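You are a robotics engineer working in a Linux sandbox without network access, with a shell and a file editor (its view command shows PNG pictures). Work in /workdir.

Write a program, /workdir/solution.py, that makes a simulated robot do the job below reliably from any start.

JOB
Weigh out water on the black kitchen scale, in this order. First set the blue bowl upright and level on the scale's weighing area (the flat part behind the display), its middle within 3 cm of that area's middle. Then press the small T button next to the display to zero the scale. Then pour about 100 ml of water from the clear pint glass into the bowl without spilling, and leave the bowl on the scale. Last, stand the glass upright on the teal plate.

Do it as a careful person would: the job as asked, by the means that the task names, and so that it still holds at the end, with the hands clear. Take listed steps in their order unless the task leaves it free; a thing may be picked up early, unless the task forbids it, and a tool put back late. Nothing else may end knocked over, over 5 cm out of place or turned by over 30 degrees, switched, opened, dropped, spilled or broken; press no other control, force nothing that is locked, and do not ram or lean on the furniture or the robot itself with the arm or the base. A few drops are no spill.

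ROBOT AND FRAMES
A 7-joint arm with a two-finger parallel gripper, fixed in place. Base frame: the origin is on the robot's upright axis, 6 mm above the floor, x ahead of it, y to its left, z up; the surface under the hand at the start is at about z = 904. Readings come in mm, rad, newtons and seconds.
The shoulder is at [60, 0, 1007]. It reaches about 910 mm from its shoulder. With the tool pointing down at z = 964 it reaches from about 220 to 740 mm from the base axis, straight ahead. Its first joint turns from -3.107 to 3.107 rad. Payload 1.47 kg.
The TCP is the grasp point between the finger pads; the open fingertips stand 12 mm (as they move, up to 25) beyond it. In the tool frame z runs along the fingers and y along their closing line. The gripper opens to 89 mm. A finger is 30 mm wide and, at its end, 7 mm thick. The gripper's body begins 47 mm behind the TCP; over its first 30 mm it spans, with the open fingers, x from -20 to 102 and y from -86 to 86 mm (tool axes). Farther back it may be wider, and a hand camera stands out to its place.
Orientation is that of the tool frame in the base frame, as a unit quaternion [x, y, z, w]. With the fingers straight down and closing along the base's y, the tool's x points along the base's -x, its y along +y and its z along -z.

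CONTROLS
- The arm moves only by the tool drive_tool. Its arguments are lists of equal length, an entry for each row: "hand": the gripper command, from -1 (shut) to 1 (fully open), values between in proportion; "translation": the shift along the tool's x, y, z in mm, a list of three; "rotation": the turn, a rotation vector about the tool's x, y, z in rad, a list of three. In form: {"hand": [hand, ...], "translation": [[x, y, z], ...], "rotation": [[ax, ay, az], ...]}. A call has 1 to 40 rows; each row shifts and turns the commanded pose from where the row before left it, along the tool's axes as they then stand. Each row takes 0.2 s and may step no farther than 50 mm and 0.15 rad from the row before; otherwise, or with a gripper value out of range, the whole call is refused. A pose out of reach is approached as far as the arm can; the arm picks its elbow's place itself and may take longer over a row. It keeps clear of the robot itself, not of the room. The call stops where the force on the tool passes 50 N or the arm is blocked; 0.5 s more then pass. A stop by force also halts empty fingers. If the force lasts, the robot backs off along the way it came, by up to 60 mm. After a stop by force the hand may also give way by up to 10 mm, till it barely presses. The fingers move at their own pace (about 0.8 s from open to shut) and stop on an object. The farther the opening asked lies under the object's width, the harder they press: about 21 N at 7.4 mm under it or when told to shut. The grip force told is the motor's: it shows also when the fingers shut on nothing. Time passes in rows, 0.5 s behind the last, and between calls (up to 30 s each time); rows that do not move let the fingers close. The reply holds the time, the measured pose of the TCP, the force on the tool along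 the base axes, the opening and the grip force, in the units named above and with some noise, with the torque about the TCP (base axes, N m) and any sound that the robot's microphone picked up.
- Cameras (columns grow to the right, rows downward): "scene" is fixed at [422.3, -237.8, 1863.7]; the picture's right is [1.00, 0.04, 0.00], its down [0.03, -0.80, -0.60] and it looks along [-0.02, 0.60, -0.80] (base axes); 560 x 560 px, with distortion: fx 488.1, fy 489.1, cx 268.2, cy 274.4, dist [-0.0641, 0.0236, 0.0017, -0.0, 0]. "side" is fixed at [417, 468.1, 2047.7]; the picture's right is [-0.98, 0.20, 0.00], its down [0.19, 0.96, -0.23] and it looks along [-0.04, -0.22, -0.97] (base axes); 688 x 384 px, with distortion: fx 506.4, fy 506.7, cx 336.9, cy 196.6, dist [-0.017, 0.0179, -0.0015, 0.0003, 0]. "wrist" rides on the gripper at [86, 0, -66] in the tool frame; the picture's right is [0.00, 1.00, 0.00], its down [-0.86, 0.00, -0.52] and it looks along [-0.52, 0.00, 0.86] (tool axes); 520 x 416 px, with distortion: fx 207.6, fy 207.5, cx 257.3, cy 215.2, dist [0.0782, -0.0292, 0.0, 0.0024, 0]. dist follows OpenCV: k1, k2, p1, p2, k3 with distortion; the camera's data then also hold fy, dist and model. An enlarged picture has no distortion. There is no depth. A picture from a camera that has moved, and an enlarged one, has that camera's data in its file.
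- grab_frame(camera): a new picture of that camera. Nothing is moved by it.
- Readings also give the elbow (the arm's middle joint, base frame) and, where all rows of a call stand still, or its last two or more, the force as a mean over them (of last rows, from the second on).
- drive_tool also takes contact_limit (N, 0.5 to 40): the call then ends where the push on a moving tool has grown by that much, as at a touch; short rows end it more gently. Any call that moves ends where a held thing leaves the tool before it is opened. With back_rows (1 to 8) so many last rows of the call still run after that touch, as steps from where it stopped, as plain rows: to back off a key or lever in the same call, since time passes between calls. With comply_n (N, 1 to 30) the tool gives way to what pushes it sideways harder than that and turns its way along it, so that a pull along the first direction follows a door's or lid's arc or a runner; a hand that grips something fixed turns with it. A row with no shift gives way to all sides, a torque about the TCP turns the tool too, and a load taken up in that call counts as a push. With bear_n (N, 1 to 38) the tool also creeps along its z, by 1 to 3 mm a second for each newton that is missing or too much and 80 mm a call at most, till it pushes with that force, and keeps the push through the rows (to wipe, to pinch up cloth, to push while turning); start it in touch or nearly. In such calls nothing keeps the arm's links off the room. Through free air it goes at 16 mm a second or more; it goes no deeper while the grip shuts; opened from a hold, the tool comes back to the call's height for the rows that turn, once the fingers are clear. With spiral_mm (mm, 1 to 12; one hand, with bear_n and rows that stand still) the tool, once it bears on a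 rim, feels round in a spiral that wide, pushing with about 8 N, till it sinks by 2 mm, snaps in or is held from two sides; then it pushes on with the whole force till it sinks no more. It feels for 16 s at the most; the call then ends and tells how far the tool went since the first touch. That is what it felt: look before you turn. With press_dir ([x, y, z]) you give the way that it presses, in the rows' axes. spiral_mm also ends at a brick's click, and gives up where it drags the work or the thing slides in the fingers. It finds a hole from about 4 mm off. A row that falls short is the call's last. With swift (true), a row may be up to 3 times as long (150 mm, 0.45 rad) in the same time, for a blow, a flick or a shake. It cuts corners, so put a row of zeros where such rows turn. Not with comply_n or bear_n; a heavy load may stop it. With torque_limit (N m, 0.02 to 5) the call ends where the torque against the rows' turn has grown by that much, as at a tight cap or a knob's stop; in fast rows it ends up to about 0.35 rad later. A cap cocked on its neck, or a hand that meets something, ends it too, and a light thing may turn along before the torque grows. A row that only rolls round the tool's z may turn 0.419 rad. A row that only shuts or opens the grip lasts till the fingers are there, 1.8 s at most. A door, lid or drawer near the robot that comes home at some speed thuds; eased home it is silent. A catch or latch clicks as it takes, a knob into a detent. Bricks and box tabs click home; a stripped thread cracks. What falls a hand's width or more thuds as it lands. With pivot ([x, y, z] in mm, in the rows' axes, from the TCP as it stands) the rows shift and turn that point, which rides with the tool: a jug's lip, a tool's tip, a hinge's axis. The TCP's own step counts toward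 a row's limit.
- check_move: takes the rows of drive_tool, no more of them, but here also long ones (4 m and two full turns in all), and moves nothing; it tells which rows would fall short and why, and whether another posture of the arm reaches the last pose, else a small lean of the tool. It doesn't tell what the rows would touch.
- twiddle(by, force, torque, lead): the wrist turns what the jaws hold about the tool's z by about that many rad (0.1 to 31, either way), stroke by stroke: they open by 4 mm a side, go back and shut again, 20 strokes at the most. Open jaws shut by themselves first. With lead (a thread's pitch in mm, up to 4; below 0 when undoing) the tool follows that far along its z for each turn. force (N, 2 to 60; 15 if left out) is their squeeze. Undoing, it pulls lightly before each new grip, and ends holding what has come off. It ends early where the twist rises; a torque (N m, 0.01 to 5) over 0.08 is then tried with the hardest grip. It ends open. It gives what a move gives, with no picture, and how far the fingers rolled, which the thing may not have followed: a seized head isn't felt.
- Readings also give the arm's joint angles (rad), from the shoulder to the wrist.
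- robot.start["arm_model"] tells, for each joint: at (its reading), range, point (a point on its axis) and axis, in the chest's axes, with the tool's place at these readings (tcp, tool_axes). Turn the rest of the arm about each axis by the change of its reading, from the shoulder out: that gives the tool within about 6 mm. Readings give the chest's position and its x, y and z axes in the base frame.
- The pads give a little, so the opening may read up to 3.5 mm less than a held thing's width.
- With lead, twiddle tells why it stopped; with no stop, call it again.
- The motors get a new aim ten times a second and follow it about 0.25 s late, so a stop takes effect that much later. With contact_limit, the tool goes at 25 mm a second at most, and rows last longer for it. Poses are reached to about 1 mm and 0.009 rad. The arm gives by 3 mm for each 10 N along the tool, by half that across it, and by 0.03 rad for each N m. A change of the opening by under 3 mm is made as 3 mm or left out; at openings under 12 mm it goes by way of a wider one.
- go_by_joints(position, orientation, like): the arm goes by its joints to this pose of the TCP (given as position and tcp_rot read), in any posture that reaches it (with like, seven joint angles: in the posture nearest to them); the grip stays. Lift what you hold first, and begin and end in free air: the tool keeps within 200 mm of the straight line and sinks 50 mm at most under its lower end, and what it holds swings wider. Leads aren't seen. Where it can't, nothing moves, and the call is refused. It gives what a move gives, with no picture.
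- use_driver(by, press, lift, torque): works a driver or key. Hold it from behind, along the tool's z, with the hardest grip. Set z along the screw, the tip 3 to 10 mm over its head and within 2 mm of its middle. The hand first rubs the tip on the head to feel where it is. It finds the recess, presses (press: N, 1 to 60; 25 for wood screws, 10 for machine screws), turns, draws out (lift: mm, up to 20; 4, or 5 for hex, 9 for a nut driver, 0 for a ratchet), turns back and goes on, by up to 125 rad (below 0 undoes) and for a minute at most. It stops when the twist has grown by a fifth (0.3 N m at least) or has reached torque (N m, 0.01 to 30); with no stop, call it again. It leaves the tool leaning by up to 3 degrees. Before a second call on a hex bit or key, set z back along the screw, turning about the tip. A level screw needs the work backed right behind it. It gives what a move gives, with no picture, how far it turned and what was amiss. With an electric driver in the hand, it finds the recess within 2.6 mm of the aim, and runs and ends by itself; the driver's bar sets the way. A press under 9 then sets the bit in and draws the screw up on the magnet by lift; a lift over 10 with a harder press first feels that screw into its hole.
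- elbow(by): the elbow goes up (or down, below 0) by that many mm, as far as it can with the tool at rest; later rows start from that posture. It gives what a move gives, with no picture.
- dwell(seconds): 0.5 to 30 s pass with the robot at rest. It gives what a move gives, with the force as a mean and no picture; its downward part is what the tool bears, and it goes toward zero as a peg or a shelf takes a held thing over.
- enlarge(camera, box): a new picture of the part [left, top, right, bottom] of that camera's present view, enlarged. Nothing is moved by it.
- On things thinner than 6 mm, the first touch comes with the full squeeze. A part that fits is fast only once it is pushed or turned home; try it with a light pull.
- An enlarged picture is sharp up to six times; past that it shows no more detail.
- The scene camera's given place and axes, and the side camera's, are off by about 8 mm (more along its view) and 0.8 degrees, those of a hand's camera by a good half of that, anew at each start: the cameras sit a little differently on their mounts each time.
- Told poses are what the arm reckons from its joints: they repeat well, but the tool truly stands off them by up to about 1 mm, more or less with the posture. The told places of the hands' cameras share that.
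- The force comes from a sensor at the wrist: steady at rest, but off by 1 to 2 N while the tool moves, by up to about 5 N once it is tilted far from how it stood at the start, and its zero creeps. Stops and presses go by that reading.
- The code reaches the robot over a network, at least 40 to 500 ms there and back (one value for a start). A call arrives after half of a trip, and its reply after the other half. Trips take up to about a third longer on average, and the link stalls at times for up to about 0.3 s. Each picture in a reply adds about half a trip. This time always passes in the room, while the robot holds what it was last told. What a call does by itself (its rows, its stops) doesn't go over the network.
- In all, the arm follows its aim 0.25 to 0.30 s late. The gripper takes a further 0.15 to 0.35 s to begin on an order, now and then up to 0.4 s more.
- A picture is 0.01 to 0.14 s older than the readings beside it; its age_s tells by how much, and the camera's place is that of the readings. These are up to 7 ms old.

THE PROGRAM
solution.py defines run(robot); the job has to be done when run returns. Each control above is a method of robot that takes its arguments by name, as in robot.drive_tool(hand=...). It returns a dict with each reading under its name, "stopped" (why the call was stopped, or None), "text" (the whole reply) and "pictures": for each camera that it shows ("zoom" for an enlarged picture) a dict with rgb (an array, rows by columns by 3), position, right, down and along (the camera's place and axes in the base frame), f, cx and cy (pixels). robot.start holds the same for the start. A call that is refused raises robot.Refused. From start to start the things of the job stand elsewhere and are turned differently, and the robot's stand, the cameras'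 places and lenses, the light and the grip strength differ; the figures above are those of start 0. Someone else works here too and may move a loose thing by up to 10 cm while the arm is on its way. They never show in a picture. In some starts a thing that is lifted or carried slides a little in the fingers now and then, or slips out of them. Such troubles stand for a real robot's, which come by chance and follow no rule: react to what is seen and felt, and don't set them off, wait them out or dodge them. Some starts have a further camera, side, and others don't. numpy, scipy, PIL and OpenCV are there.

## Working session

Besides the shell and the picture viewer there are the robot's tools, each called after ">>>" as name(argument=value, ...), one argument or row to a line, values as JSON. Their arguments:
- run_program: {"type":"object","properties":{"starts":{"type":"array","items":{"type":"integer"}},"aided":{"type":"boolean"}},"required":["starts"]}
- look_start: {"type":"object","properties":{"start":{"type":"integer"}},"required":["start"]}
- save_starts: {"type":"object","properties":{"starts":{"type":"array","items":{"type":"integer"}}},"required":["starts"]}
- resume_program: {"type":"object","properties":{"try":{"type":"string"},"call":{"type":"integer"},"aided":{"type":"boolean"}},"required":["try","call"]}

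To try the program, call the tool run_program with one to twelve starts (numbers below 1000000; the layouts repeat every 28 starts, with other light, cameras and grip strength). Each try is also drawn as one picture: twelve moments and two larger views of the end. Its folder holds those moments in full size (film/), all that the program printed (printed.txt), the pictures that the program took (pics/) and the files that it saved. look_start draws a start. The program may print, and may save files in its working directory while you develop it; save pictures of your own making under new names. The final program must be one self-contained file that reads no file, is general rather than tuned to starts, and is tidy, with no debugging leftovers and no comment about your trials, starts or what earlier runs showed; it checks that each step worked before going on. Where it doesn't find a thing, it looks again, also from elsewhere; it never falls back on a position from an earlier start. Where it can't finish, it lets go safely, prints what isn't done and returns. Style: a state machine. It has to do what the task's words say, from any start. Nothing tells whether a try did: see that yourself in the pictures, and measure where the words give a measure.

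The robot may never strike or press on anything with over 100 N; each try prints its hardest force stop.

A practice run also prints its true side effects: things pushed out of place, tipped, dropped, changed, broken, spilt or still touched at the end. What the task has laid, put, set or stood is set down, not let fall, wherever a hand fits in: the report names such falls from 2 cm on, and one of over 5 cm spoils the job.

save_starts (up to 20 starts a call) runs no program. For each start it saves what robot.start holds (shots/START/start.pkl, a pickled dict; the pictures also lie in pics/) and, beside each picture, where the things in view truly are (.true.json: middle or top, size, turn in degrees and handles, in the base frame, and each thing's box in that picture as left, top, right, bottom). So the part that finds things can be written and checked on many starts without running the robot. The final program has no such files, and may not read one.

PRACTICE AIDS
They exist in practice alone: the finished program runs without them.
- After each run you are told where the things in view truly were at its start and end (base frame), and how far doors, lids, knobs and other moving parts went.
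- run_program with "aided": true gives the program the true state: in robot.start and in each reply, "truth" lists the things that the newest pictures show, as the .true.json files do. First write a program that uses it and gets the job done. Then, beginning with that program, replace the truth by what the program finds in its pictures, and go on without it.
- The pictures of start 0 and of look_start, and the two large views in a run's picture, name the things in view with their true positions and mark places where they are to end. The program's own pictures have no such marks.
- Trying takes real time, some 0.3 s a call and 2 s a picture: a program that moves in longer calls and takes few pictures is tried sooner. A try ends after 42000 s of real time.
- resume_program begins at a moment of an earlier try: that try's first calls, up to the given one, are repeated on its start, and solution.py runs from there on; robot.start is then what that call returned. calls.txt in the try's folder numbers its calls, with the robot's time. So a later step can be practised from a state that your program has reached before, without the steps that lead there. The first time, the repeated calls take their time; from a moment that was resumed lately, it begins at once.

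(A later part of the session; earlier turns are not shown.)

>>> run_program(
  starts=[115,116,117,118,119,120,121,122,123,124,125,126],
  aided=true,
)

```text
start 115: the program ran to its end; ended at 260 s after 199 calls; force stops 0; side effects: none; picture: runs/021_start115/film.png
truly, at the start (base frame, mm): prep bowl middle [87.0, 662.0, 941.0], turned 59.0 degrees; kitchen scale pan top [265.0, 531.0, 923.0], turned -49.0 degrees; kitchen scale tare button middle [222.0, 421.0, 924.0], slid to -0.0 (shut 0.0, open 2.0); pint glass middle [418.0, 384.0, 980.0], turned -164.0 degrees; side plate middle [647.0, 548.0, 915.0], turned 150.0 degrees
truly, at the end (base frame, mm): prep bowl middle [262.0, 533.0, 959.0], turned 42.0 degrees; kitchen scale pan top [265.0, 531.0, 923.0], turned -49.0 degrees; kitchen scale tare button middle [222.0, 421.0, 924.0], slid to -0.0 (shut 0.0, open 2.0); pint glass middle [646.0, 549.0, 986.0], turned -179.0 degrees; side plate middle [647.0, 548.0, 915.0], turned 150.0 degrees; kitchen scale middle [251.0, 519.0, 914.0], turned -49.0 degrees
truly, parts that move: kitchen scale tare button slides from 0 (shut) to 2 (open) mm: -0 at the start, -0 to 1 on the way, -0 at the end; soap dispenser pump slides from 0 (shut) to 13 (open) mm: -0 at the start, -0 to -0 on the way, -0 at the end
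variant POUR_LAG=1.5*DEG
water 211.0
The scale shows 71 g.
The scale shows 80 g.
The scale shows 90 g.
The scale shows 98 g.
The scale shows 98 g.
[ WARN:0@1380.827] global loadsave.cpp:1063 imwrite_ Unsupported depth image for selected encoder is fallbacked to CV_8U.
real 1381 s

start 116: the program ran to its end; ended at 357 s after 229 calls; force stops 0; side effects: none; picture: runs/021_start116/film.png
truly, at the start (base frame, mm): prep bowl middle [744.0, 155.0, 942.0], turned 144.0 degrees; kitchen scale pan top [673.0, -39.0, 925.0], turned -129.0 degrees; kitchen scale tare button middle [557.0, -16.0, 926.0], slid to -0.0 (shut 0.0, open 2.0); pint glass middle [460.0, -264.0, 981.0], turned -43.0 degrees; side plate middle [748.0, -431.0, 916.0], turned -157.0 degrees
truly, at the end (base frame, mm): prep bowl middle [674.0, -43.0, 960.0], turned 128.0 degrees; kitchen scale pan top [673.0, -39.0, 925.0], turned -129.0 degrees; kitchen scale tare button middle [557.0, -16.0, 926.0], slid to -0.0 (shut 0.0, open 2.0); pint glass middle [754.0, -429.0, 987.0], turned -64.0 degrees; side plate middle [748.0, -431.0, 916.0], turned -157.0 degrees; kitchen scale middle [659.0, -27.0, 916.0], turned -129.0 degrees
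truly, parts that move: kitchen scale tare button slides from 0 (shut) to 2 (open) mm: -0 at the start, -0 to 0.8 on the way, -0 at the end; soap dispenser pump slides from 0 (shut) to 13 (open) mm: -0 at the start, -0 to -0 on the way, -0 at the end
variant FIRST_SHORT=3
Trouble: the bowl has been moved.
water 212.5
The scale shows 71 g.
Trouble: the glass has shifted in the fingers.
The scale shows 71 g.
The scale shows 105 g.
The scale shows 105 g.
[ WARN:0@1409.173] global loadsave.cpp:1063 imwrite_ Unsupported depth image for selected encoder is fallbacked to CV_8U.
real 1409 s

start 117: the program ran to its end; ended at 160 s after 133 calls; force stops 0; side effects: none; picture: runs/021_start117/film.png
truly, at the start (base frame, mm): prep bowl middle [804.0, -14.0, 952.0], turned -139.0 degrees; kitchen scale pan top [664.0, -211.0, 934.0], turned -135.0 degrees; kitchen scale tare button middle [552.0, -178.0, 935.0], slid to -0.0 (shut 0.0, open 2.0); pint glass middle [444.0, -513.0, 990.0], turned 134.0 degrees; side plate middle [647.0, -627.0, 926.0], turned -160.0 degrees
truly, at the end (base frame, mm): prep bowl middle [667.0, -209.0, 970.0], turned -155.0 degrees; kitchen scale pan top [664.0, -211.0, 934.0], turned -135.0 degrees; kitchen scale tare button middle [552.0, -178.0, 935.0], slid to -0.0 (shut 0.0, open 2.0); pint glass middle [652.0, -626.0, 996.0], turned 137.0 degrees; side plate middle [647.0, -627.0, 926.0], turned -160.0 degrees; kitchen scale middle [652.0, -199.0, 925.0], turned -135.0 degrees
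truly, parts that move: kitchen scale tare button slides from 0 (shut) to 2 (open) mm: -0 at the start, -0 to 0.8 on the way, -0 at the end; soap dispenser pump slides from 0 (shut) to 13 (open) mm: -0 at the start, -0 to -0 on the way, -0 at the end
variant FIRST_SHORT=1.4
water 211.0
The scale shows 92 g.
The scale shows 92 g.
[ WARN:0@903.404] global loadsave.cpp:1063 imwrite_ Unsupported depth image for selected encoder is fallbacked to CV_8U.
real 903 s

start 118: the program ran to its end; ended at 257 s after 195 calls; force stops 0; side effects: none; picture: runs/021_start118/film.png
truly, at the start (base frame, mm): prep bowl middle [562.0, -450.0, 955.0], turned -156.0 degrees; kitchen scale pan top [323.0, -564.0, 937.0], turned 178.0 degrees; kitchen scale tare button middle [272.0, -459.0, 938.0], slid to -0.0 (shut 0.0, open 2.0); pint glass middle [170.0, -416.0, 993.0], turned -65.0 degrees; side plate middle [51.0, -796.0, 929.0], turned -38.0 degrees
truly, at the end (base frame, mm): prep bowl middle [322.0, -566.0, 973.0], turned -179.0 degrees; kitchen scale pan top [323.0, -564.0, 937.0], turned 178.0 degrees; kitchen scale tare button middle [272.0, -459.0, 938.0], slid to -0.0 (shut 0.0, open 2.0); pint glass middle [53.0, -795.0, 999.0], turned -89.0 degrees; side plate middle [51.0, -796.0, 929.0], turned -38.0 degrees; kitchen scale middle [324.0, -546.0, 928.0], turned 178.0 degrees
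truly, parts that move: kitchen scale tare button slides from 0 (shut) to 2 (open) mm: -0 at the start, -0 to 1.6 on the way, -0 at the end; soap dispenser pump slides from 0 (shut) to 13 (open) mm: -0 at the start, -0 to -0 on the way, -0 at the end
variant FIRST_SHORT=2
water 217.0
The scale shows 74 g.
Trouble: the glass is no longer before the hand.
The scale shows 74 g.
The scale shows 99 g.
The scale shows 99 g.
[ WARN:0@1210.798] global loadsave.cpp:1063 imwrite_ Unsupported depth image for selected encoder is fallbacked to CV_8U.
real 1210 s

start 119: the program ran to its end; ended at 780 s after 519 calls; force stops 0; side effects: none; picture: runs/021_start119/film.png
truly, at the start (base frame, mm): prep bowl middle [91.0, 613.0, 945.0], turned -27.0 degrees; kitchen scale pan top [263.0, 486.0, 927.0], turned -47.0 degrees; kitchen scale tare button middle [225.0, 375.0, 928.0], slid to -0.0 (shut 0.0, open 2.0); pint glass middle [371.0, 313.0, 983.0], turned 147.0 degrees; side plate middle [686.0, 472.0, 919.0], turned 20.0 degrees
truly, at the end (base frame, mm): prep bowl middle [263.0, 488.0, 963.0], turned -35.0 degrees; kitchen scale pan top [263.0, 486.0, 927.0], turned -47.0 degrees; kitchen scale tare button middle [225.0, 375.0, 928.0], slid to -0.0 (shut 0.0, open 2.0); pint glass middle [684.0, 473.0, 989.0], turned 113.0 degrees; side plate middle [686.0, 472.0, 919.0], turned 20.0 degrees; kitchen scale middle [250.0, 474.0, 918.0], turned -47.0 degrees
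truly, parts that move: kitchen scale tare button slides from 0 (shut) to 2 (open) mm: -0 at the start, -0 to 1.4 on the way, -0 at the end; soap dispenser pump slides from 0 (shut) to 13 (open) mm: -0 at the start, -0 to -0 on the way, -0 at the end
variant NO_SIDE=1
Trouble: the bowl has been moved.
water 214.7
Trouble: the bowl has been moved.
The scale shows 82 g.
Trouble: the bowl has been moved.
The scale shows 82 g.
Trouble: the bowl has been moved.
The scale shows 82 g.
Trouble: the bowl has been moved.
The scale shows 82 g.
Trouble: the bowl has been moved.
The scale shows 82 g.
Trouble: the bowl has been moved.
The scale shows 82 g.
Trouble: the bowl has been moved.
The scale shows 82 g.
Trouble: the bowl has been moved.
The scale shows 82 g.
The scale shows 106 g.
[ WARN:0@2331.704] global loadsave.cpp:1063 imwrite_ Unsupported depth image for selected encoder is fallbacked to CV_8U.
real 2331 s

start 120: the program ran to its end; ended at 203 s after 121 calls; force stops 0; side effects: none; picture: runs/021_start120/film.png
truly, at the start (base frame, mm): prep bowl middle [213.0, 548.0, 937.0], turned -129.0 degrees; kitchen scale pan top [404.0, 387.0, 919.0], turned -49.0 degrees; kitchen scale tare button middle [361.0, 277.0, 920.0], slid to -0.0 (shut 0.0, open 2.0); pint glass middle [555.0, 79.0, 976.0], turned 61.0 degrees; side plate middle [724.0, 347.0, 911.0], turned 144.0 degrees; kitchen scale middle [390.0, 375.0, 910.0], turned -49.0 degrees; mug middle [156.0, 734.0, 945.0], turned 171.0 degrees
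truly, at the end (base frame, mm): prep bowl middle [402.0, 390.0, 955.0], turned -152.0 degrees; kitchen scale pan top [404.0, 387.0, 919.0], turned -49.0 degrees; kitchen scale tare button middle [361.0, 277.0, 920.0], slid to -0.0 (shut 0.0, open 2.0); pint glass middle [721.0, 345.0, 982.0], turned 68.0 degrees; side plate middle [724.0, 347.0, 911.0], turned 144.0 degrees; kitchen scale middle [390.0, 375.0, 910.0], turned -49.0 degrees
truly, parts that move: kitchen scale tare button slides from 0 (shut) to 2 (open) mm: -0 at the start, -0 to 1.5 on the way, -0 at the end
variant NO_SIDE=1
water 215.5
The scale shows 99 g.
The scale shows 99 g.
[ WARN:0@1027.734] global loadsave.cpp:1063 imwrite_ Unsupported depth image for selected encoder is fallbacked to CV_8U.
real 1027 s

start 121: the program ran to its end; ended at 161 s after 126 calls; force stops 0; side effects: none; picture: runs/021_start121/film.png
truly, at the start (base frame, mm): prep bowl middle [246.0, 585.0, 947.0], turned -88.0 degrees; kitchen scale pan top [427.0, 447.0, 929.0], turned -48.0 degrees; kitchen scale tare button middle [386.0, 337.0, 930.0], slid to -0.0 (shut 0.0, open 2.0); pint glass middle [741.0, 135.0, 985.0], turned -143.0 degrees; side plate middle [693.0, 379.0, 921.0], turned 101.0 degrees
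truly, at the end (base frame, mm): prep bowl middle [428.0, 447.0, 965.0], turned -111.0 degrees; kitchen scale pan top [427.0, 447.0, 929.0], turned -48.0 degrees; kitchen scale tare button middle [386.0, 337.0, 930.0], slid to -0.0 (shut 0.0, open 2.0); pint glass middle [692.0, 376.0, 991.0], turned -134.0 degrees; side plate middle [693.0, 379.0, 921.0], turned 101.0 degrees; kitchen scale middle [413.0, 435.0, 920.0], turned -48.0 degrees
truly, parts that move: kitchen scale tare button slides from 0 (shut) to 2 (open) mm: -0 at the start, -0 to 1.7 on the way, -0 at the end
variant NOT_FOUND=1
water 214.4
The scale shows 100 g.
The scale shows 100 g.
[ WARN:0@1085.043] global loadsave.cpp:1063 imwrite_ Unsupported depth image for selected encoder is fallbacked to CV_8U.
real 1085 s

start 122: the program ran to its end; ended at 187 s after 123 calls; force stops 0; side effects: none; picture: runs/021_start122/film.png
truly, at the start (base frame, mm): prep bowl middle [54.0, 582.0, 940.0], turned -72.0 degrees; kitchen scale pan top [266.0, 475.0, 923.0], turned -43.0 degrees; kitchen scale tare button middle [235.0, 361.0, 924.0], slid to -0.0 (shut 0.0, open 2.0); pint glass middle [575.0, 298.0, 979.0], turned 106.0 degrees; side plate middle [491.0, 601.0, 914.0], turned 106.0 degrees
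truly, at the end (base frame, mm): prep bowl middle [266.0, 476.0, 958.0], turned -96.0 degrees; kitchen scale pan top [266.0, 475.0, 923.0], turned -43.0 degrees; kitchen scale tare button middle [235.0, 361.0, 924.0], slid to -0.0 (shut 0.0, open 2.0); pint glass middle [490.0, 599.0, 985.0], turned 125.0 degrees; side plate middle [491.0, 601.0, 914.0], turned 106.0 degrees; kitchen scale middle [254.0, 461.0, 914.0], turned -43.0 degrees
truly, parts that move: kitchen scale tare button slides from 0 (shut) to 2 (open) mm: -0 at the start, -0 to 1.7 on the way, -0 at the end
variant NOT_FOUND=1
water 214.4
The scale shows 102 g.
The scale shows 102 g.
[ WARN:0@1075.443] global loadsave.cpp:1063 imwrite_ Unsupported depth image for selected encoder is fallbacked to CV_8U.
real 1075 s

start 123: the program ran to its end; ended at 159 s after 124 calls; force stops 0; side effects: none; picture: runs/021_start123/film.png
truly, at the start (base frame, mm): prep bowl middle [149.0, 693.0, 942.0], turned -30.0 degrees; kitchen scale pan top [337.0, 551.0, 925.0], turned -50.0 degrees; kitchen scale tare button middle [293.0, 441.0, 926.0], slid to -0.0 (shut 0.0, open 2.0); pint glass middle [420.0, 284.0, 981.0], turned -33.0 degrees; side plate middle [668.0, 345.0, 917.0], turned -30.0 degrees
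truly, at the end (base frame, mm): prep bowl middle [336.0, 554.0, 960.0], turned -50.0 degrees; kitchen scale pan top [337.0, 551.0, 925.0], turned -50.0 degrees; kitchen scale tare button middle [293.0, 441.0, 926.0], slid to -0.0 (shut 0.0, open 2.0); pint glass middle [667.0, 345.0, 987.0], turned -54.0 degrees; side plate middle [668.0, 345.0, 917.0], turned -30.0 degrees; kitchen scale middle [323.0, 539.0, 916.0], turned -50.0 degrees
truly, parts that move: kitchen scale tare button slides from 0 (shut) to 2 (open) mm: -0 at the start, -0 to 0.8 on the way, -0 at the end; soap dispenser pump slides from 0 (shut) to 13 (open) mm: -0 at the start, -0 to -0 on the way, -0 at the end
variant NOT_FOUND=1
water 215.5
The scale shows 101 g.
The scale shows 101 g.
[ WARN:0@1037.621] global loadsave.cpp:1063 imwrite_ Unsupported depth image for selected encoder is fallbacked to CV_8U.
real 1037 s

start 124: the program ran to its end; ended at 190 s after 123 calls; force stops 0; side effects: none; picture: runs/021_start124/film.png
truly, at the start (base frame, mm): prep bowl middle [493.0, -419.0, 955.0], turned -22.0 degrees; kitchen scale pan top [267.0, -467.0, 937.0], turned 178.0 degrees; kitchen scale tare button middle [216.0, -361.0, 938.0], slid to -0.0 (shut 0.0, open 2.0); pint glass middle [104.0, -240.0, 993.0], turned 175.0 degrees; side plate middle [133.0, -797.0, 929.0], turned -158.0 degrees; kitchen scale middle [268.0, -449.0, 928.0], turned 178.0 degrees
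truly, at the end (base frame, mm): prep bowl middle [265.0, -471.0, 973.0], turned -16.0 degrees; kitchen scale pan top [267.0, -467.0, 937.0], turned 178.0 degrees; kitchen scale tare button middle [216.0, -361.0, 938.0], slid to -0.0 (shut 0.0, open 2.0); pint glass middle [133.0, -795.0, 999.0], turned 142.0 degrees; side plate middle [133.0, -797.0, 929.0], turned -158.0 degrees; kitchen scale middle [268.0, -449.0, 928.0], turned 178.0 degrees
truly, parts that move: kitchen scale tare button slides from 0 (shut) to 2 (open) mm: -0 at the start, -0 to 1.3 on the way, -0 at the end
variant NOT_FOUND=1
water 217.0
The scale shows 99 g.
The scale shows 99 g.
[ WARN:0@994.296] global loadsave.cpp:1063 imwrite_ Unsupported depth image for selected encoder is fallbacked to CV_8U.
real 994 s

start 125: the program ran to its end; ended at 276 s after 168 calls; force stops 0; side effects: none; picture: runs/021_start125/film.png
truly, at the start (base frame, mm): prep bowl middle [799.0, -375.0, 953.0], turned 150.0 degrees; kitchen scale pan top [576.0, -424.0, 935.0], turned -179.0 degrees; kitchen scale tare button middle [519.0, -321.0, 936.0], slid to -0.0 (shut 0.0, open 2.0); pint glass middle [217.0, -588.0, 991.0], turned -91.0 degrees; side plate middle [434.0, -766.0, 927.0], turned -176.0 degrees
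truly, at the end (base frame, mm): prep bowl middle [576.0, -425.0, 971.0], turned 137.0 degrees; kitchen scale pan top [576.0, -424.0, 935.0], turned -179.0 degrees; kitchen scale tare button middle [519.0, -321.0, 936.0], slid to -0.0 (shut 0.0, open 2.0); pint glass middle [436.0, -764.0, 997.0], turned -87.0 degrees; side plate middle [434.0, -766.0, 927.0], turned -176.0 degrees; kitchen scale middle [576.0, -406.0, 926.0], turned -179.0 degrees
truly, parts that move: kitchen scale tare button slides from 0 (shut) to 2 (open) mm: -0 at the start, -0 to 1 on the way, -0 at the end
variant NOT_FOUND=1
water 215.9
Trouble: the glass has shifted in the fingers.
The scale shows 95 g.
The scale shows 95 g.
[ WARN:0@1972.328] global loadsave.cpp:1063 imwrite_ Unsupported depth image for selected encoder is fallbacked to CV_8U.
real 1972 s

start 126: the program ran to its end; ended at 203 s after 150 calls; force stops 0; side effects: none; picture: runs/021_start126/film.png
truly, at the start (base frame, mm): prep bowl middle [248.0, 485.0, 947.0], turned -38.0 degrees; kitchen scale pan top [445.0, 413.0, 930.0], turned -43.0 degrees; kitchen scale tare button middle [415.0, 299.0, 931.0], slid to -0.0 (shut 0.0, open 2.0); pint glass middle [578.0, 158.0, 986.0], turned 1.0 degrees; side plate middle [610.0, 627.0, 922.0], turned 105.0 degrees
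truly, at the end (base frame, mm): prep bowl middle [445.0, 413.0, 965.0], turned -59.0 degrees; kitchen scale pan top [445.0, 413.0, 930.0], turned -43.0 degrees; kitchen scale tare button middle [415.0, 299.0, 931.0], slid to -0.0 (shut 0.0, open 2.0); pint glass middle [610.0, 626.0, 992.0], turned 33.0 degrees; side plate middle [610.0, 627.0, 922.0], turned 105.0 degrees; kitchen scale middle [433.0, 399.0, 921.0], turned -43.0 degrees
truly, parts that move: kitchen scale tare button slides from 0 (shut) to 2 (open) mm: -0 at the start, -0 to 1.3 on the way, -0 at the end
variant NOT_FOUND=1
water 215.9
The scale shows 100 g.
The scale shows 100 g.
[ WARN:0@1131.587] global loadsave.cpp:1063 imwrite_ Unsupported depth image for selected encoder is fallbacked to CV_8U.
real 1131 s
```

```bash
cd /workdir && ls src dev runs | head -120 && wc -l src/* && cat src/h_job.py
```

```text
dev:
brief.sh
build.sh
common.py
drops.py
dry.py
ed.py
epi.py
gdata.py
gfeat.py
gfit.py
harness.py
job_log.py
job_truth.py
last.sh
logs.py
mk.sh
mock.py
mont.py
replay.py
sol.py
solution_v1.py
t4.sh
t_bowl.py
t_disp.py
t_g2.py
t_g3.py
t_g4.py
t_gclose.py
t_glass.py
t_glyph.py
t_grip.py
t_grip2.py
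t_grip3.py
t_guess.py
t_hand.py
t_level.py
t_reach.py
t_roll.py
t_start.py
vary.py
x1.py
x2.py
x3.py
x4.py
x5.py
x6.py
xbase.py

runs:
003_start0
004_start8
005_start8
006_start6
007_start6
008_start19
009_start19
010_start5
010_start6
011_start1
011_start10
011_start11
011_start2
011_start3
011_start4
011_start7
011_start9
012_start10
012_start13
012_start14
012_start15
012_start16
012_start17
012_start18
012_start25
013_start20
013_start21
013_start22
013_start23
013_start24
013_start26
013_start27
013_start28
014_start14
014_start29
014_start30
014_start31
014_start32
014_start33
014_start34
014_start35
014_start36
014_start37
014_start38
014_start39
016_start14
016_start29
016_start30
016_start34
016_start37
016_start41
016_start42
016_start43
016_start44
016_start45
016_start46
016_start47
017_start100
017_start101
017_start102
017_start103
017_start104
017_start105
017_start106
017_start107
017_start108
017_start109
017_start110
017_start127
019_start104
  176 src/a_head.py
  103 src/b_scale.py
   47 src/b_zread.py
   74 src/c_round.py
  135 src/d_glass.py
   48 src/e_water.py
  170 src/f_arm.py
   84 src/g_eyes.py
  617 src/h_job.py
 1454 total
# ---------------------------------------------------------------- poses of the hand

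Grip = collections.namedtuple("Grip", "height pitch short")     # of the TCP: over the glass's foot, before its axis
LEVEL_GRIP = Grip(70.0, 0.0, 0.0)           # to pour with
STEEP_GRIP = Grip(85.0, 20 * DEG, 8.0)      # to reach over the bowl with
BOWL_OPENING = 36.0
LIP_SHORT = 15.0                # the lip stays this far short of the bowl's middle
POUR_RATE = 8 * DEG             # per second, while the water runs
POUR_HOLD = 0.8                 # seconds at the last tilt
POUR_LAG = 4.6 * DEG            # the water stands this much over the lip when the hold ends
TOP_UP_GAIN = 1.0 * DEG         # a second hold lets the water sink this much farther
GRIP_DOUBT = 0.6 * DEG          # a freshly gripped glass sits this true in the hand


def leaning(bearing, lean, camera_side):
    """Tool axes that point down, and by `lean` toward `bearing`; the camera toward `camera_side`."""
    upright = axes_from(-UP, heading(camera_side))
    return turn(heading(bearing - np.pi / 2) * lean) @ upright


def level(bearing):
    """Tool axes that point level toward `bearing`, the camera on top."""
    return axes_from(heading(bearing), UP)


def bearing_of(pose):
    return np.arctan2(pose[1][1, 2], pose[1][0, 2])


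def glass_grip(foot, bearing, grip):
    """The pose that points toward `bearing` and holds the glass upright on this foot."""
    return foot + UP * grip.height - heading(bearing) * grip.short, level(bearing) @ turn([0, -grip.pitch, 0])


def bowl_grip(foot, bearing):
    """The pose that pinches the bowl's wall, on the side that faces away from `bearing`."""
    axes = leaning(bearing, BOWL_WALL_LEAN, bearing + np.pi / 2)
    top, radius = BOWL[-1]
    return foot + UP * top - heading(bearing) * (radius - 2) + 18 * axes[:, 2], axes


def button_press(button, axes):
    """The pose in which the lowest edge of the shut fingertips touches the button."""
    lowest = np.append(-np.tanh(axes[2, :2] / 0.08) * [11, 3], SHUT_TIP)
    return button - axes @ lowest, axes


def pouring_pose(bowl, bearing, grip_height, tilt):
    """The lowest clear pose that holds the glass at this tilt with its lip over the bowl."""
    axes = level(bearing) @ turn(UP * tilt)
    lip = bowl + UP * (BOWL[-1, 0] + 15) - level(bearing)[:, 1] * LIP_SHORT
    pose = lip - axes @ [GLASS[1, 0] - grip_height, GLASS[1, 1], 0], axes
    balls = np.vstack([hand_balls(pose, 2 * radius_at(GLASS, grip_height + 15)), glass_balls(pose, grip_height)])
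    margin, lift = np.interp(tilt, [15 * DEG, 50 * DEG], [35, 10]), 0.0
    while (lack := margin - gap_to_round(balls, bowl - UP * lift, BOWL)) > 0.2:
        lift += lack
    return shifted(pose, UP * lift)


def pouring_tilts(first, onset, last):
    """The tilt in each row of one pour: up to where water runs, evenly on, a hold, and briskly back."""
    tilts = [first]
    while tilts[-1] < last:
        rate = np.interp(tilts[-1], [onset - 8 * DEG, onset - 2 * DEG], [20 * DEG, POUR_RATE])
        tilts.append(tilts[-1] + rate * ROW_TIME)
    forth = np.interp(tilts[1:], [first, tilts[-1]], [first, last])
    return [*forth, *[last] * round(POUR_HOLD / ROW_TIME), *np.arange(last - 4 * DEG, first - 6 * DEG, -6 * DEG)]


# ---------------------------------------------------------------- knowing the way about

FREE_AIR = 250.0                # over the counter, the TCP is clear of everything
ENOUGH_ROOM = 25.0
OUTLINES = {"bowl": BOWL, "glass": GLASS, "plate": PLATE}
VIEWS = {"scale": (0, 240, 15), "bowl": (60, 210, 15), "plate": (0, 300, 30), "glass": (70, 240, 45)}


class Workplace:
    """What stands where on the counter, how to look for it, and how to get about among it."""

    def __init__(self, robot):
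        self.arm, self.eyes = Arm(robot), Eyes(robot)
        self.linkage, self.posture = self.arm.linkage, FROM_ABOVE
        self.counter, self.scale = ROUGH_COUNTER_Z, None
        self.places = {}
        self.held = None

    def room(self, balls, ignore=()):
        """The least room between the balls and the things on the counter."""
        gaps = [gap_to_scale(balls, self.scale) if name == "scale" else gap_to_round(balls, place, OUTLINES[name])
                for name, place in self.places.items() if name not in (*ignore, self.held)]
        return min(gaps, default=np.inf)

    def choose(self, options, posture, opening, ignore=(), least=3.0):
        """Of options (cost, poses), the poses within reach that leave most room at least cost."""
        rooms = [min(self.room(hand_balls(pose, opening), ignore) for pose in poses) for _, poses in options]
        merits = [min(room, ENOUGH_ROOM) - cost for room, (cost, _) in zip(rooms, options)]
        best, best_merit = None, -np.inf
        for index in np.argsort(merits)[::-1]:
            (cost, poses), room = options[index], min(rooms[index], ENOUGH_ROOM)
            if merits[index] <= best_merit:
                break
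            for pose in poses:
                angles = self.linkage.solve(pose, posture) if room >= least else None
                room = -np.inf if angles is None else min(room, self.room(self.linkage.balls(angles)))
            if room >= least and room - cost > best_merit:
                best, best_merit = poses, room - cost
        if best is None:
            raise Trouble("there is no clear way for the hand")
        return best

    def in_free_air(self, pose, posture):
        """A pose in free air over this one, and its joint angles."""
        raised = raised_to(pose, self.counter + FREE_AIR)
        for inward in (0, 40, 80, 120, -40):
            over = shifted(raised, -inward * heading(self.linkage.bearing(pose[0])))
            angles = self.linkage.solve(over, posture)
            if angles is not None:
                return over, angles
        return raised, None

    def rise(self):
        if self.arm.pose[0][2] < self.counter + FREE_AIR - 15:
            self.arm.move(self.in_free_air(self.arm.pose, self.posture)[0])

    def travel_over(self, pose, posture):
        """Takes the empty hand through free air to over a pose."""
        over, angles = self.in_free_air(pose, posture)
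        if angles is None:
            raise Trouble("the place is out of reach")
        self.rise()
        self.arm.swing(over, angles)
        self.posture = posture

    def face(self, point, distance, lean, aside=0, camera_side=90):
        """Points the empty hand at a point from free air (angles in degrees)."""
        bearing = self.linkage.bearing(point)
        options = []
        for more, turned, farther in itertools.product(range(-20, 31, 10), range(-60, 61, 30), (0, 40, 90)):
            toward = bearing + turned * DEG
            axes = leaning(toward + aside * DEG, (lean + more) * DEG, toward + camera_side * DEG)
            pose = backed((point, axes), distance + farther)
            if pose[0][2] > self.counter + FREE_AIR - 15:
                options.append((abs(more) + abs(turned) / 4 + farther / 10, [pose]))
        self.travel_over(self.choose(options, FROM_ABOVE, FULL_OPENING)[0], FROM_ABOVE)

    def on_scale(self, foot):
        return np.all(np.abs((foot - self.scale.at(SCALE_MIDDLE)) @ self.scale.axes)[:2] < SCALE_HALF)

    def note_scale(self, scale):
        self.scale, self.places["scale"] = scale, scale.at(DISPLAY / 2)

    def spot(self, name, picture):
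        """Notes where a thing stands in this picture; tells whether it was seen."""
        if name == "scale":
            scale = find_scale(picture, self.counter + SCALE_HEIGHT)
            if not scale or (self.held and np.cos(scale.yaw - self.scale.yaw) < 0.5):
                return False
            self.note_scale(scale)
            return True
        if name == "glass":
            foot = find_glass(picture, self.places[name])
        elif name == "plate":
            foot = find_plate(picture, self.counter)
        else:
            foot = find_bowl(picture, self.counter + SCALE_HEIGHT)
            if foot is None or not self.on_scale(foot):
                foot = find_bowl(picture, self.counter)
        if foot is not None:
            self.places[name] = foot
        return foot is not None

    def spot_roughly(self, name, pictures, ruled_out=()):
        """As `spot`, but anywhere in several pictures."""
        if name != "glass":
            return any(self.spot(name, picture) for picture in pictures)
        foot = guess_glass(pictures, self.counter, ruled_out)
        if foot is not None:
            self.places[name] = foot
        return foot is not None

    def look_closely(self, name):
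        """Looks with the wrist camera where a thing is thought to be; tells whether it was seen.

        The clear glass counts as seen only where two views agree.
        """
        height, distance, lean = VIEWS[name]
        for aside in (15, 60, -30, 35):
            expected = self.places[name]
            self.face(expected + UP * height, distance, lean, aside, aside + 80)
            if self.spot(name, self.eyes.take("wrist")) and (name != "glass" or apart(self.places[name], expected) < 9):
                return True
        return False

    def locate(self, name):
        """Finds a thing with the empty hand: where it was, or else by a look round the counter."""
        if name in self.places and self.look_closely(name):
            return
        ruled_out = []
        for bearing in (None, 0, -45, -80, 40, 75):
            if bearing is not None:
                self.face(self.linkage.shoulder * [1, 1, 0] + 580 * heading(bearing * DEG) + UP * self.counter, 400, 30)
            if self.spot_roughly(name, self.eyes.take_all(), ruled_out):
                ruled_out.append(self.places[name])
                if self.look_closely(name):
                    return
        self.places.pop(name, None)
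        raise Trouble(f"the {name} is not to be seen upright anywhere")

    def has_moved(self, name, slack, cameras):
        """Looks again through the first of these cameras that shows the thing."""
        before, scale = self.places[name], self.scale
        for camera in cameras:
            picture = self.eyes.take(camera)
            if self.held == "glass" and camera == "wrist":
                picture.black_out(glass_balls(self.arm.pose, LEVEL_GRIP.height)[:, :3])
            if self.spot(name, picture):
                break
        if apart(self.places[name], before) > slack:
            return True
        self.places[name], self.scale = before, scale
        return False

    def reading(self, cameras):
        """The grams on the display once two pictures agree, or None."""
        values = []
        for camera in cameras:
            for _ in range(3):
                picture = self.eyes.close_up(camera, self.scale.at(np.vstack([DISPLAY_CORNERS, BUTTON])), 45)
                found = measure_scale(picture, self.scale.pan[2]) if picture else None
                grams = read_display(picture, found[1]) if found else None
                if grams is None:
                    break
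                if camera == "wrist" and not self.held:
                    self.note_scale(found[0])
                if values and abs(grams - values[-1]) <= 1:
                    return grams
                values.append(grams)
        return None


# ---------------------------------------------------------------- the job

WANTED = 100.0
CLOSE_ENOUGH = 10.0
CARRY_HEIGHT = 123.0            # of the glass's foot over the counter, clear of the bowl
WIDENING = 0.14                 # of the fingers' opening, for each mm that the glass slides down
MOST_VISITS = 10                # to any one state
STEPS = {"bowl": "set the bowl on the scale", "tare": "zero the scale",
         "pour": "pour about 100 ml into the bowl", "glass": "stand the glass on the plate"}


class Job(Workplace):
    """The state machine: each state is a method that returns the next state."""

    def __init__(self, robot):
        super().__init__(robot)
        self.done = set()
        self.way_out = None         # where the hand backs off to when it is low among the things
        self.picked_at = None       # the pose in which the held thing was gripped
        self.last_opening = None    # of the fingers on the held thing
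        self.grip, self.glass_grips = LEVEL_GRIP, 0
        self.slid, self.skew = 0.0, 0.0
        self.water = None           # ml in the glass before the first pour
        self.poured, self.last_tilt, self.lag = 0, None, POUR_LAG

    # ---- handling

    def close_in(self, name, grip, stations):
        """Goes to a grip in stages with a look before each; False if the thing has been moved."""
        place = self.places[name]
        self.way_out = self.arm.pose
        for back in (*stations, 0):
            if not self.spot(name, self.eyes.take("wrist")):
                raise Trouble(f"the {name} is no longer before the hand")
            shift = self.places[name] - place
            if np.linalg.norm(shift) > 10:
                self.back_off()
                return False
            if self.arm.move(backed(shifted(grip, shift), back), speed=25, touch=3):
                raise Trouble(f"the fingers met something on the way to the {name}")
        return True

    def take_up(self, name, lift):
        """Shuts the fingers on a thing and lifts it."""
        self.arm.set_opening(0)
        self.held, self.picked_at, self.last_opening = name, self.arm.pose, self.arm.opening
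        self.check_hold()
< truncated lines 420-438 >
...          seen = glass_in_hand(self.eyes.take("wrist"), self.arm.pose, felt - 4 - 0.3 * farther, felt + 28)
        height, self.skew = seen or (felt, np.inf)
        self.slid, self.last_opening = height - self.grip.height, self.arm.opening

    def check_seat(self):
        """The tilt sets the amount, so the glass has to sit as it was gripped; after many grips, roughly so."""
        most_slide, most_skew = (10, 2.5 * DEG) if self.glass_grips < 4 else (30, 8 * DEG)
        for _ in range(2):
            self.measure_slide()
            if self.slid < most_slide and self.skew < most_skew:
                return
        raise Trouble("the glass has shifted in the fingers")

    def set_down(self, down):
        """Lowers the held thing to about this pose till it bears, lets go and backs off."""
        if not self.arm.move(shifted(down, -22 * UP), speed=12, touch=3):
            raise Trouble(f"the {self.held} did not come to rest")
        self.let_go()

    def let_go(self):
        self.arm.set_opening(BOWL_OPENING if self.held == "bowl" else FULL_OPENING)
        self.held, self.way_out = None, self.way_out or backed(self.arm.pose, 100)
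        self.back_off()

    def back_off(self):
        way_out, self.way_out = self.way_out, None
        if way_out:
            self.arm.move(way_out, speed=80)

    def holding_glass(self, place, bearing, height):
        """The pose that holds the glass's foot this high over the counter."""
        return glass_grip(np.append(place[:2], self.counter + height + self.slid), bearing, self.grip)

    def carry(self, goal):
        """Takes the glass upright to a pose, round the robot's own axis."""
        ends = np.array([self.arm.pose[0], goal[0]]) - self.linkage.shoulder
        way = self.arm.line(goal, 110, 0.45)
        for i, pose in enumerate(way):
            share = np.linalg.norm(pose[0] - self.arm.pose[0]) / (np.linalg.norm(ends[1] - ends[0]) + 1e-6)
            outward = np.interp(share, [0, 1], apart(ends, 0)) - apart(pose[0], self.linkage.shoulder)
            way[i] = shifted(pose, outward * heading(self.linkage.bearing(pose[0])))
        self.arm.follow(way)
        self.check_hold()

    # ---- states

    def calibrate(self):
        """Finds the scale, and from several views of it how the cameras sit."""
        self.locate("scale")
        wholes, views, fixed_views = [], [], {}
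        for aside, lean, camera_side in ((0, 25, 0), (-90, 25, 50), (0, 10, 100), (90, 25, 150)):
            self.face(self.places["scale"], 250, lean, aside, camera_side)
            wholes.append(self.eyes.take("wrist"))
            self.spot("scale", wholes[-1])
            points = self.scale.at(np.vstack([DISPLAY_CORNERS, BUTTON, LOGO]))
            views.append(view_of_marks(self.eyes.close_up("wrist", points, 35, wholes[-1]), self.scale))
            for camera in self.eyes.fixed:
                if not fixed_views.get(camera):
                    fixed_views[camera] = view_of_marks(self.eyes.close_up(camera, points, 55), self.scale)
        self.note_scale(self.eyes.fit_wrist([view for view in views if view], self.scale))
        self.counter = self.scale.pan[2] - SCALE_HEIGHT
        for camera, view in fixed_views.items():
            if view:
                self.eyes.fit_fixed(camera, view, self.scale)
        pictures = self.eyes.take_all() + [self.eyes.corrected("wrist", whole.data) for whole in wholes[:-1]]
        for name in OUTLINES:
            self.spot_roughly(name, pictures)
        return self.pick_bowl

    def pick_bowl(self):
        self.locate("bowl")
        foot = self.places["bowl"]
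        grips = [(abs(a) / 8, bowl_grip(foot, self.linkage.bearing(foot) + a * DEG)) for a in range(-75, 76, 15)]
        hover, _, grip = self.choose([(cost, [backed(g, 100), backed(g, 50), g]) for cost, g in grips],
                                     FROM_ABOVE, BOWL_OPENING, ignore=["bowl"])
        self.arm.set_opening(BOWL_OPENING, wait=False)
        self.arm.move(hover)
        if not self.close_in("bowl", grip, (70, 45)):
            raise Trouble("the bowl has been moved")
        self.take_up("bowl", self.scale.pan[2] + 22 - foot[2])
        return self.place_bowl

    def place_bowl(self):
        pan = self.scale.pan
        grips = [(abs(a) / 8, bowl_grip(pan, self.linkage.bearing(pan) + a * DEG)) for a in range(-75, 61, 15)]
        _, over, down, *_ = self.choose(
            [(cost, [*between(self.arm.pose, shifted(g, UP * 22), [0.5, 1]), g, backed(g, 50), backed(g, 100)])
             for cost, g in grips], FROM_ABOVE, BOWL_OPENING)
        self.arm.move(over, speed=80, rate=0.4)
        self.check_hold()
        if self.has_moved("scale", 15, self.eyes.trusted()):
            return self.place_bowl
        self.set_down(down)
        return self.check_bowl

    def check_bowl(self):
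        """Sees whether the bowl stands in the middle of the scale, and goes on from there."""
        if "glass" not in self.done:
            self.locate("glass")
        self.locate("scale")
        grams = self.reading(self.eyes.trusted())
        if not self.spot("bowl", self.eyes.take("wrist")) or apart(self.places["bowl"], self.scale.pan) > 15:
            self.done -= {"bowl"} if self.last_tilt else {"bowl", "tare"}
            return self.pick_bowl
        self.done.add("bowl")
        if not self.last_tilt and ("tare" not in self.done or grams not in (0, 1)):
            return self.tare
        if self.last_tilt and grams is not None:
            self.note_poured(grams)
        return None if "glass" in self.done else self.pick_glass

    def tare(self):
        button = self.scale.at(BUTTON)
        bearing, options = self.linkage.bearing(button), []
        leans = [(0, 0), *itertools.product((8, 16, 24), range(0, 360, 30))]
        for (lean, toward), camera_side in itertools.product(leans, range(-60, 151, 15)):
            press = button_press(button, leaning(bearing + toward * DEG, lean * DEG, bearing + camera_side * DEG))
            options.append((lean / 4 + 25 * abs(press[1][2, 0]) + abs(camera_side - 90) / 40,
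                            [backed(press, b) for b in (150, 100, 70, 50, 30, 12, 0)]))
        hover, *_, near, press = self.choose(options, FROM_ABOVE, 0, ignore=["scale"])
        for force in (6, 14, 25, 38):
            self.travel_over(hover, FROM_ABOVE)
            self.arm.set_opening(0)
            self.arm.move(hover)
            self.way_out = hover
            if self.arm.move(near, speed=25, touch=3):
                raise Trouble("the hand met something on the way to the button")
            self.arm.move(shifted(press, -UP * (6 + 0.35 * force)), speed=8, touch=force)
            self.back_off()
            grams = self.reading(self.eyes.trusted()) if self.look_closely("scale") else None
            if grams in (0, 1):
                self.done.add("tare")
                return self.pick_glass
            if grams is None or apart(self.scale.at(BUTTON), button) > 5:
                break
        raise Trouble("the display does not show zero")

    def pick_glass(self):
        self.locate("plate")
        self.locate("glass")
        foot = self.places["glass"]
        grips = [(abs(a - 50) / 10, glass_grip(foot, self.linkage.bearing(foot) + a * DEG, self.grip))
                 for a in range(10, 136, 5)]
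        ready, _, grip, _ = self.choose(
            [(cost, [backed(g, 110), backed(g, 55), g, shifted(g, UP * CARRY_HEIGHT)]) for cost, g in grips],
            FROM_THE_SIDE, FULL_OPENING, ignore=["glass"])
        self.travel_over(ready, FROM_THE_SIDE)
        self.arm.set_opening(FULL_OPENING)
        for height in (115, 60, 0):
            if self.has_moved("glass", 12, ["wrist"]):
                raise Trouble("the glass has been moved")
            self.arm.move(shifted(ready, UP * height), speed=100)
        self.water = self.water or self.measure_water()
        if not self.close_in("glass", grip, (85, 60)):
            raise Trouble("the glass has been moved")
        self.slid, self.lag = 0.0, min(self.lag, POUR_LAG + GRIP_DOUBT)
        self.glass_grips += 1
        self.take_up("glass", CARRY_HEIGHT)
        return self.place_glass if self.poured > WANTED - CLOSE_ENOUGH else self.pour

    def measure_water(self):
        foot = self.places["glass"]
        picture = self.eyes.close_up("wrist", on_glass(foot, np.arange(8.0), np.tile(GLASS[:, 0], 4)), 15)
        foot = find_glass(picture, foot, 12) if picture else None
        water = None if foot is None else water_in_glass(picture, foot)
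        if not water:
            raise Trouble("the water line is not seen")
        return water

    def pour(self):
        self.check_seat()
        bowl, grip_height = self.places["bowl"], self.grip.height + self.slid
        onset = tilt_that_keeps(self.water - self.poured)
        lag = self.lag - TOP_UP_GAIN if self.poured else self.lag
        first, last = onset - 22 * DEG, tilt_that_keeps(self.water - WANTED) + lag
        bearings = [(abs(a - 60) / 5, self.linkage.bearing(bowl) + a * DEG) for a in range(30, 111, 10)]
        upright, *_ = self.choose([(cost, [pouring_pose(bowl, b, grip_height, t) for t in (0, first, last)])
                                   for cost, b in bearings], FROM_THE_SIDE, self.arm.opening)
        bearing = bearing_of(upright)
        lean_in = [pouring_pose(bowl, bearing, grip_height, t) for t in np.linspace(0, first, 11)]
        pouring = [pouring_pose(bowl, bearing, grip_height, t) for t in pouring_tilts(first, onset, last)]
        self.carry(upright)
        if self.has_moved("bowl", 12, self.eyes.trusted()):
            raise Trouble("the bowl has been moved")
        self.check_seat()
        if abs(self.grip.height + self.slid - grip_height) > 5:
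            return self.pour
        self.arm.follow(lean_in[1:])
        self.check_hold()
        self.last_tilt = last
        self.arm.follow(pouring)
        self.arm.follow(lean_in[-2::-1])
        return self.weigh

    def weigh(self):
        """Goes on by what the scale shows; a first pour that fell short calls for a fresh grip."""
        before = self.poured
        self.note_poured(self.reading_past_glass())
        self.lag = self.last_tilt - tilt_that_keeps(self.water - self.poured)
        if self.poured > WANTED - CLOSE_ENOUGH:
            return self.place_glass
        if before or not self.poured:
            return self.pour
        self.put_back()
        return self.pick_glass

    def reading_past_glass(self):
        display = self.scale.at(DISPLAY)
        self.measure_slide()
        for liked in (-10, -45, 15):
            options = []
            for side, distance, off_axis in itertools.product(range(-90, 31, 15), (290, 360), (50, 42)):
                bearing = self.scale.yaw + (side + 180 - off_axis) * DEG
                point = display + distance * heading(self.scale.yaw + side * DEG) + 66 * heading(bearing)
                options.append((abs(side - liked) + distance / 10 - off_axis,
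                                [self.holding_glass(point, bearing, CARRY_HEIGHT)]))
            self.carry(self.choose(options, FROM_THE_SIDE, self.arm.opening)[0])
            grams = self.reading(self.eyes.trusted())
            if grams is not None:
                return grams
        raise Trouble("the display cannot be read past the glass")

    def note_poured(self, grams):
        print(f"The scale shows {grams} g.")
        self.poured = grams
        if WANTED - CLOSE_ENOUGH < grams < WANTED + 2 * CLOSE_ENOUGH:
            self.done.add("pour")

    def place_glass(self):
        self.measure_slide()
        outward, options = self.linkage.bearing(self.places["plate"]), []
        for a, short in itertools.product(range(5, 111, 5), (0, 18)):
            foot, bearing = self.places["plate"] - short * heading(outward), outward + a * DEG
            down = self.holding_glass(foot, bearing, PLATE_FLOOR)
            over = self.holding_glass(foot - 30 * heading(outward), bearing, CARRY_HEIGHT)
            options.append((abs(a - 40) / 10 + short, [over, shifted(down, UP * 40), down, backed(down, 100)]))
        try:
            over, _, down, _ = self.choose(options, FROM_THE_SIDE, FULL_OPENING, ignore=["plate"],
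                                           least=15 if self.grip is LEVEL_GRIP else 5)
        except Trouble:
            self.put_back()
            self.grip = STEEP_GRIP
            return self.pick_glass
        bearing = bearing_of(down)
        foot = down[0] + heading(bearing) * self.grip.short
        self.carry(over)
        for height in (80, 40):
            self.measure_slide()
            self.carry(self.holding_glass(foot, bearing, height))
            if self.has_moved("plate", 15, self.eyes.trusted()[::-1]):
                self.carry(over)
                return self.place_glass
        self.measure_slide()
        self.set_down(self.holding_glass(foot, bearing, PLATE_FLOOR))
        self.places["glass"] = np.append(foot[:2], self.counter + PLATE_FLOOR)
        return self.check_glass

    def check_glass(self):
        if not self.spot("glass", self.eyes.take("wrist")):
            self.locate("glass")
        self.locate("plate")
        if apart(self.places["glass"], self.places["plate"]) > 30:
            raise Trouble("the glass does not stand in the middle of the plate")
        self.done.add("glass")
        return self.check_bowl

    def recover(self):
        """Puts back what is held, and frees the hand."""
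        if self.held and self.is_holding():
            self.put_back()
        elif self.held:
            self.let_go()
        self.back_off()
        self.rise()
        return self.check_bowl if "wrist" in self.eyes.mounts else self.calibrate

    def put_back(self):
        down = self.picked_at
        if self.held == "bowl":
            self.arm.move(raised_to(self.arm.pose, down[0][2] + 40), speed=60)
            self.arm.move(shifted(down, UP * 40), speed=80, rate=0.4)
        else:
            self.measure_slide()
            self.carry(self.holding_glass(self.arm.pose[0], bearing_of(self.arm.pose), CARRY_HEIGHT))
            for height in (CARRY_HEIGHT, 40):
                self.carry(shifted(down, UP * (height + self.slid)))
                self.measure_slide()
            down = shifted(down, UP * self.slid)
        self.set_down(down)

    def attempt(self, state):
        try:
            return state()
        except (Trouble, self.arm.robot.Refused) as trouble:
            print(f"Trouble: {trouble}.")
            return self.recover

    def run(self):
        state, visits = self.calibrate, collections.Counter()
        while state and visits[state] < MOST_VISITS:
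            visits[state] += 1
            state = self.attempt(state)
        if state:
            self.attempt(self.recover)
        for name, step in STEPS.items():
            if name not in self.done:
                print(f"Not done: {step}.")


def run(robot):
    Job(robot).run()
```

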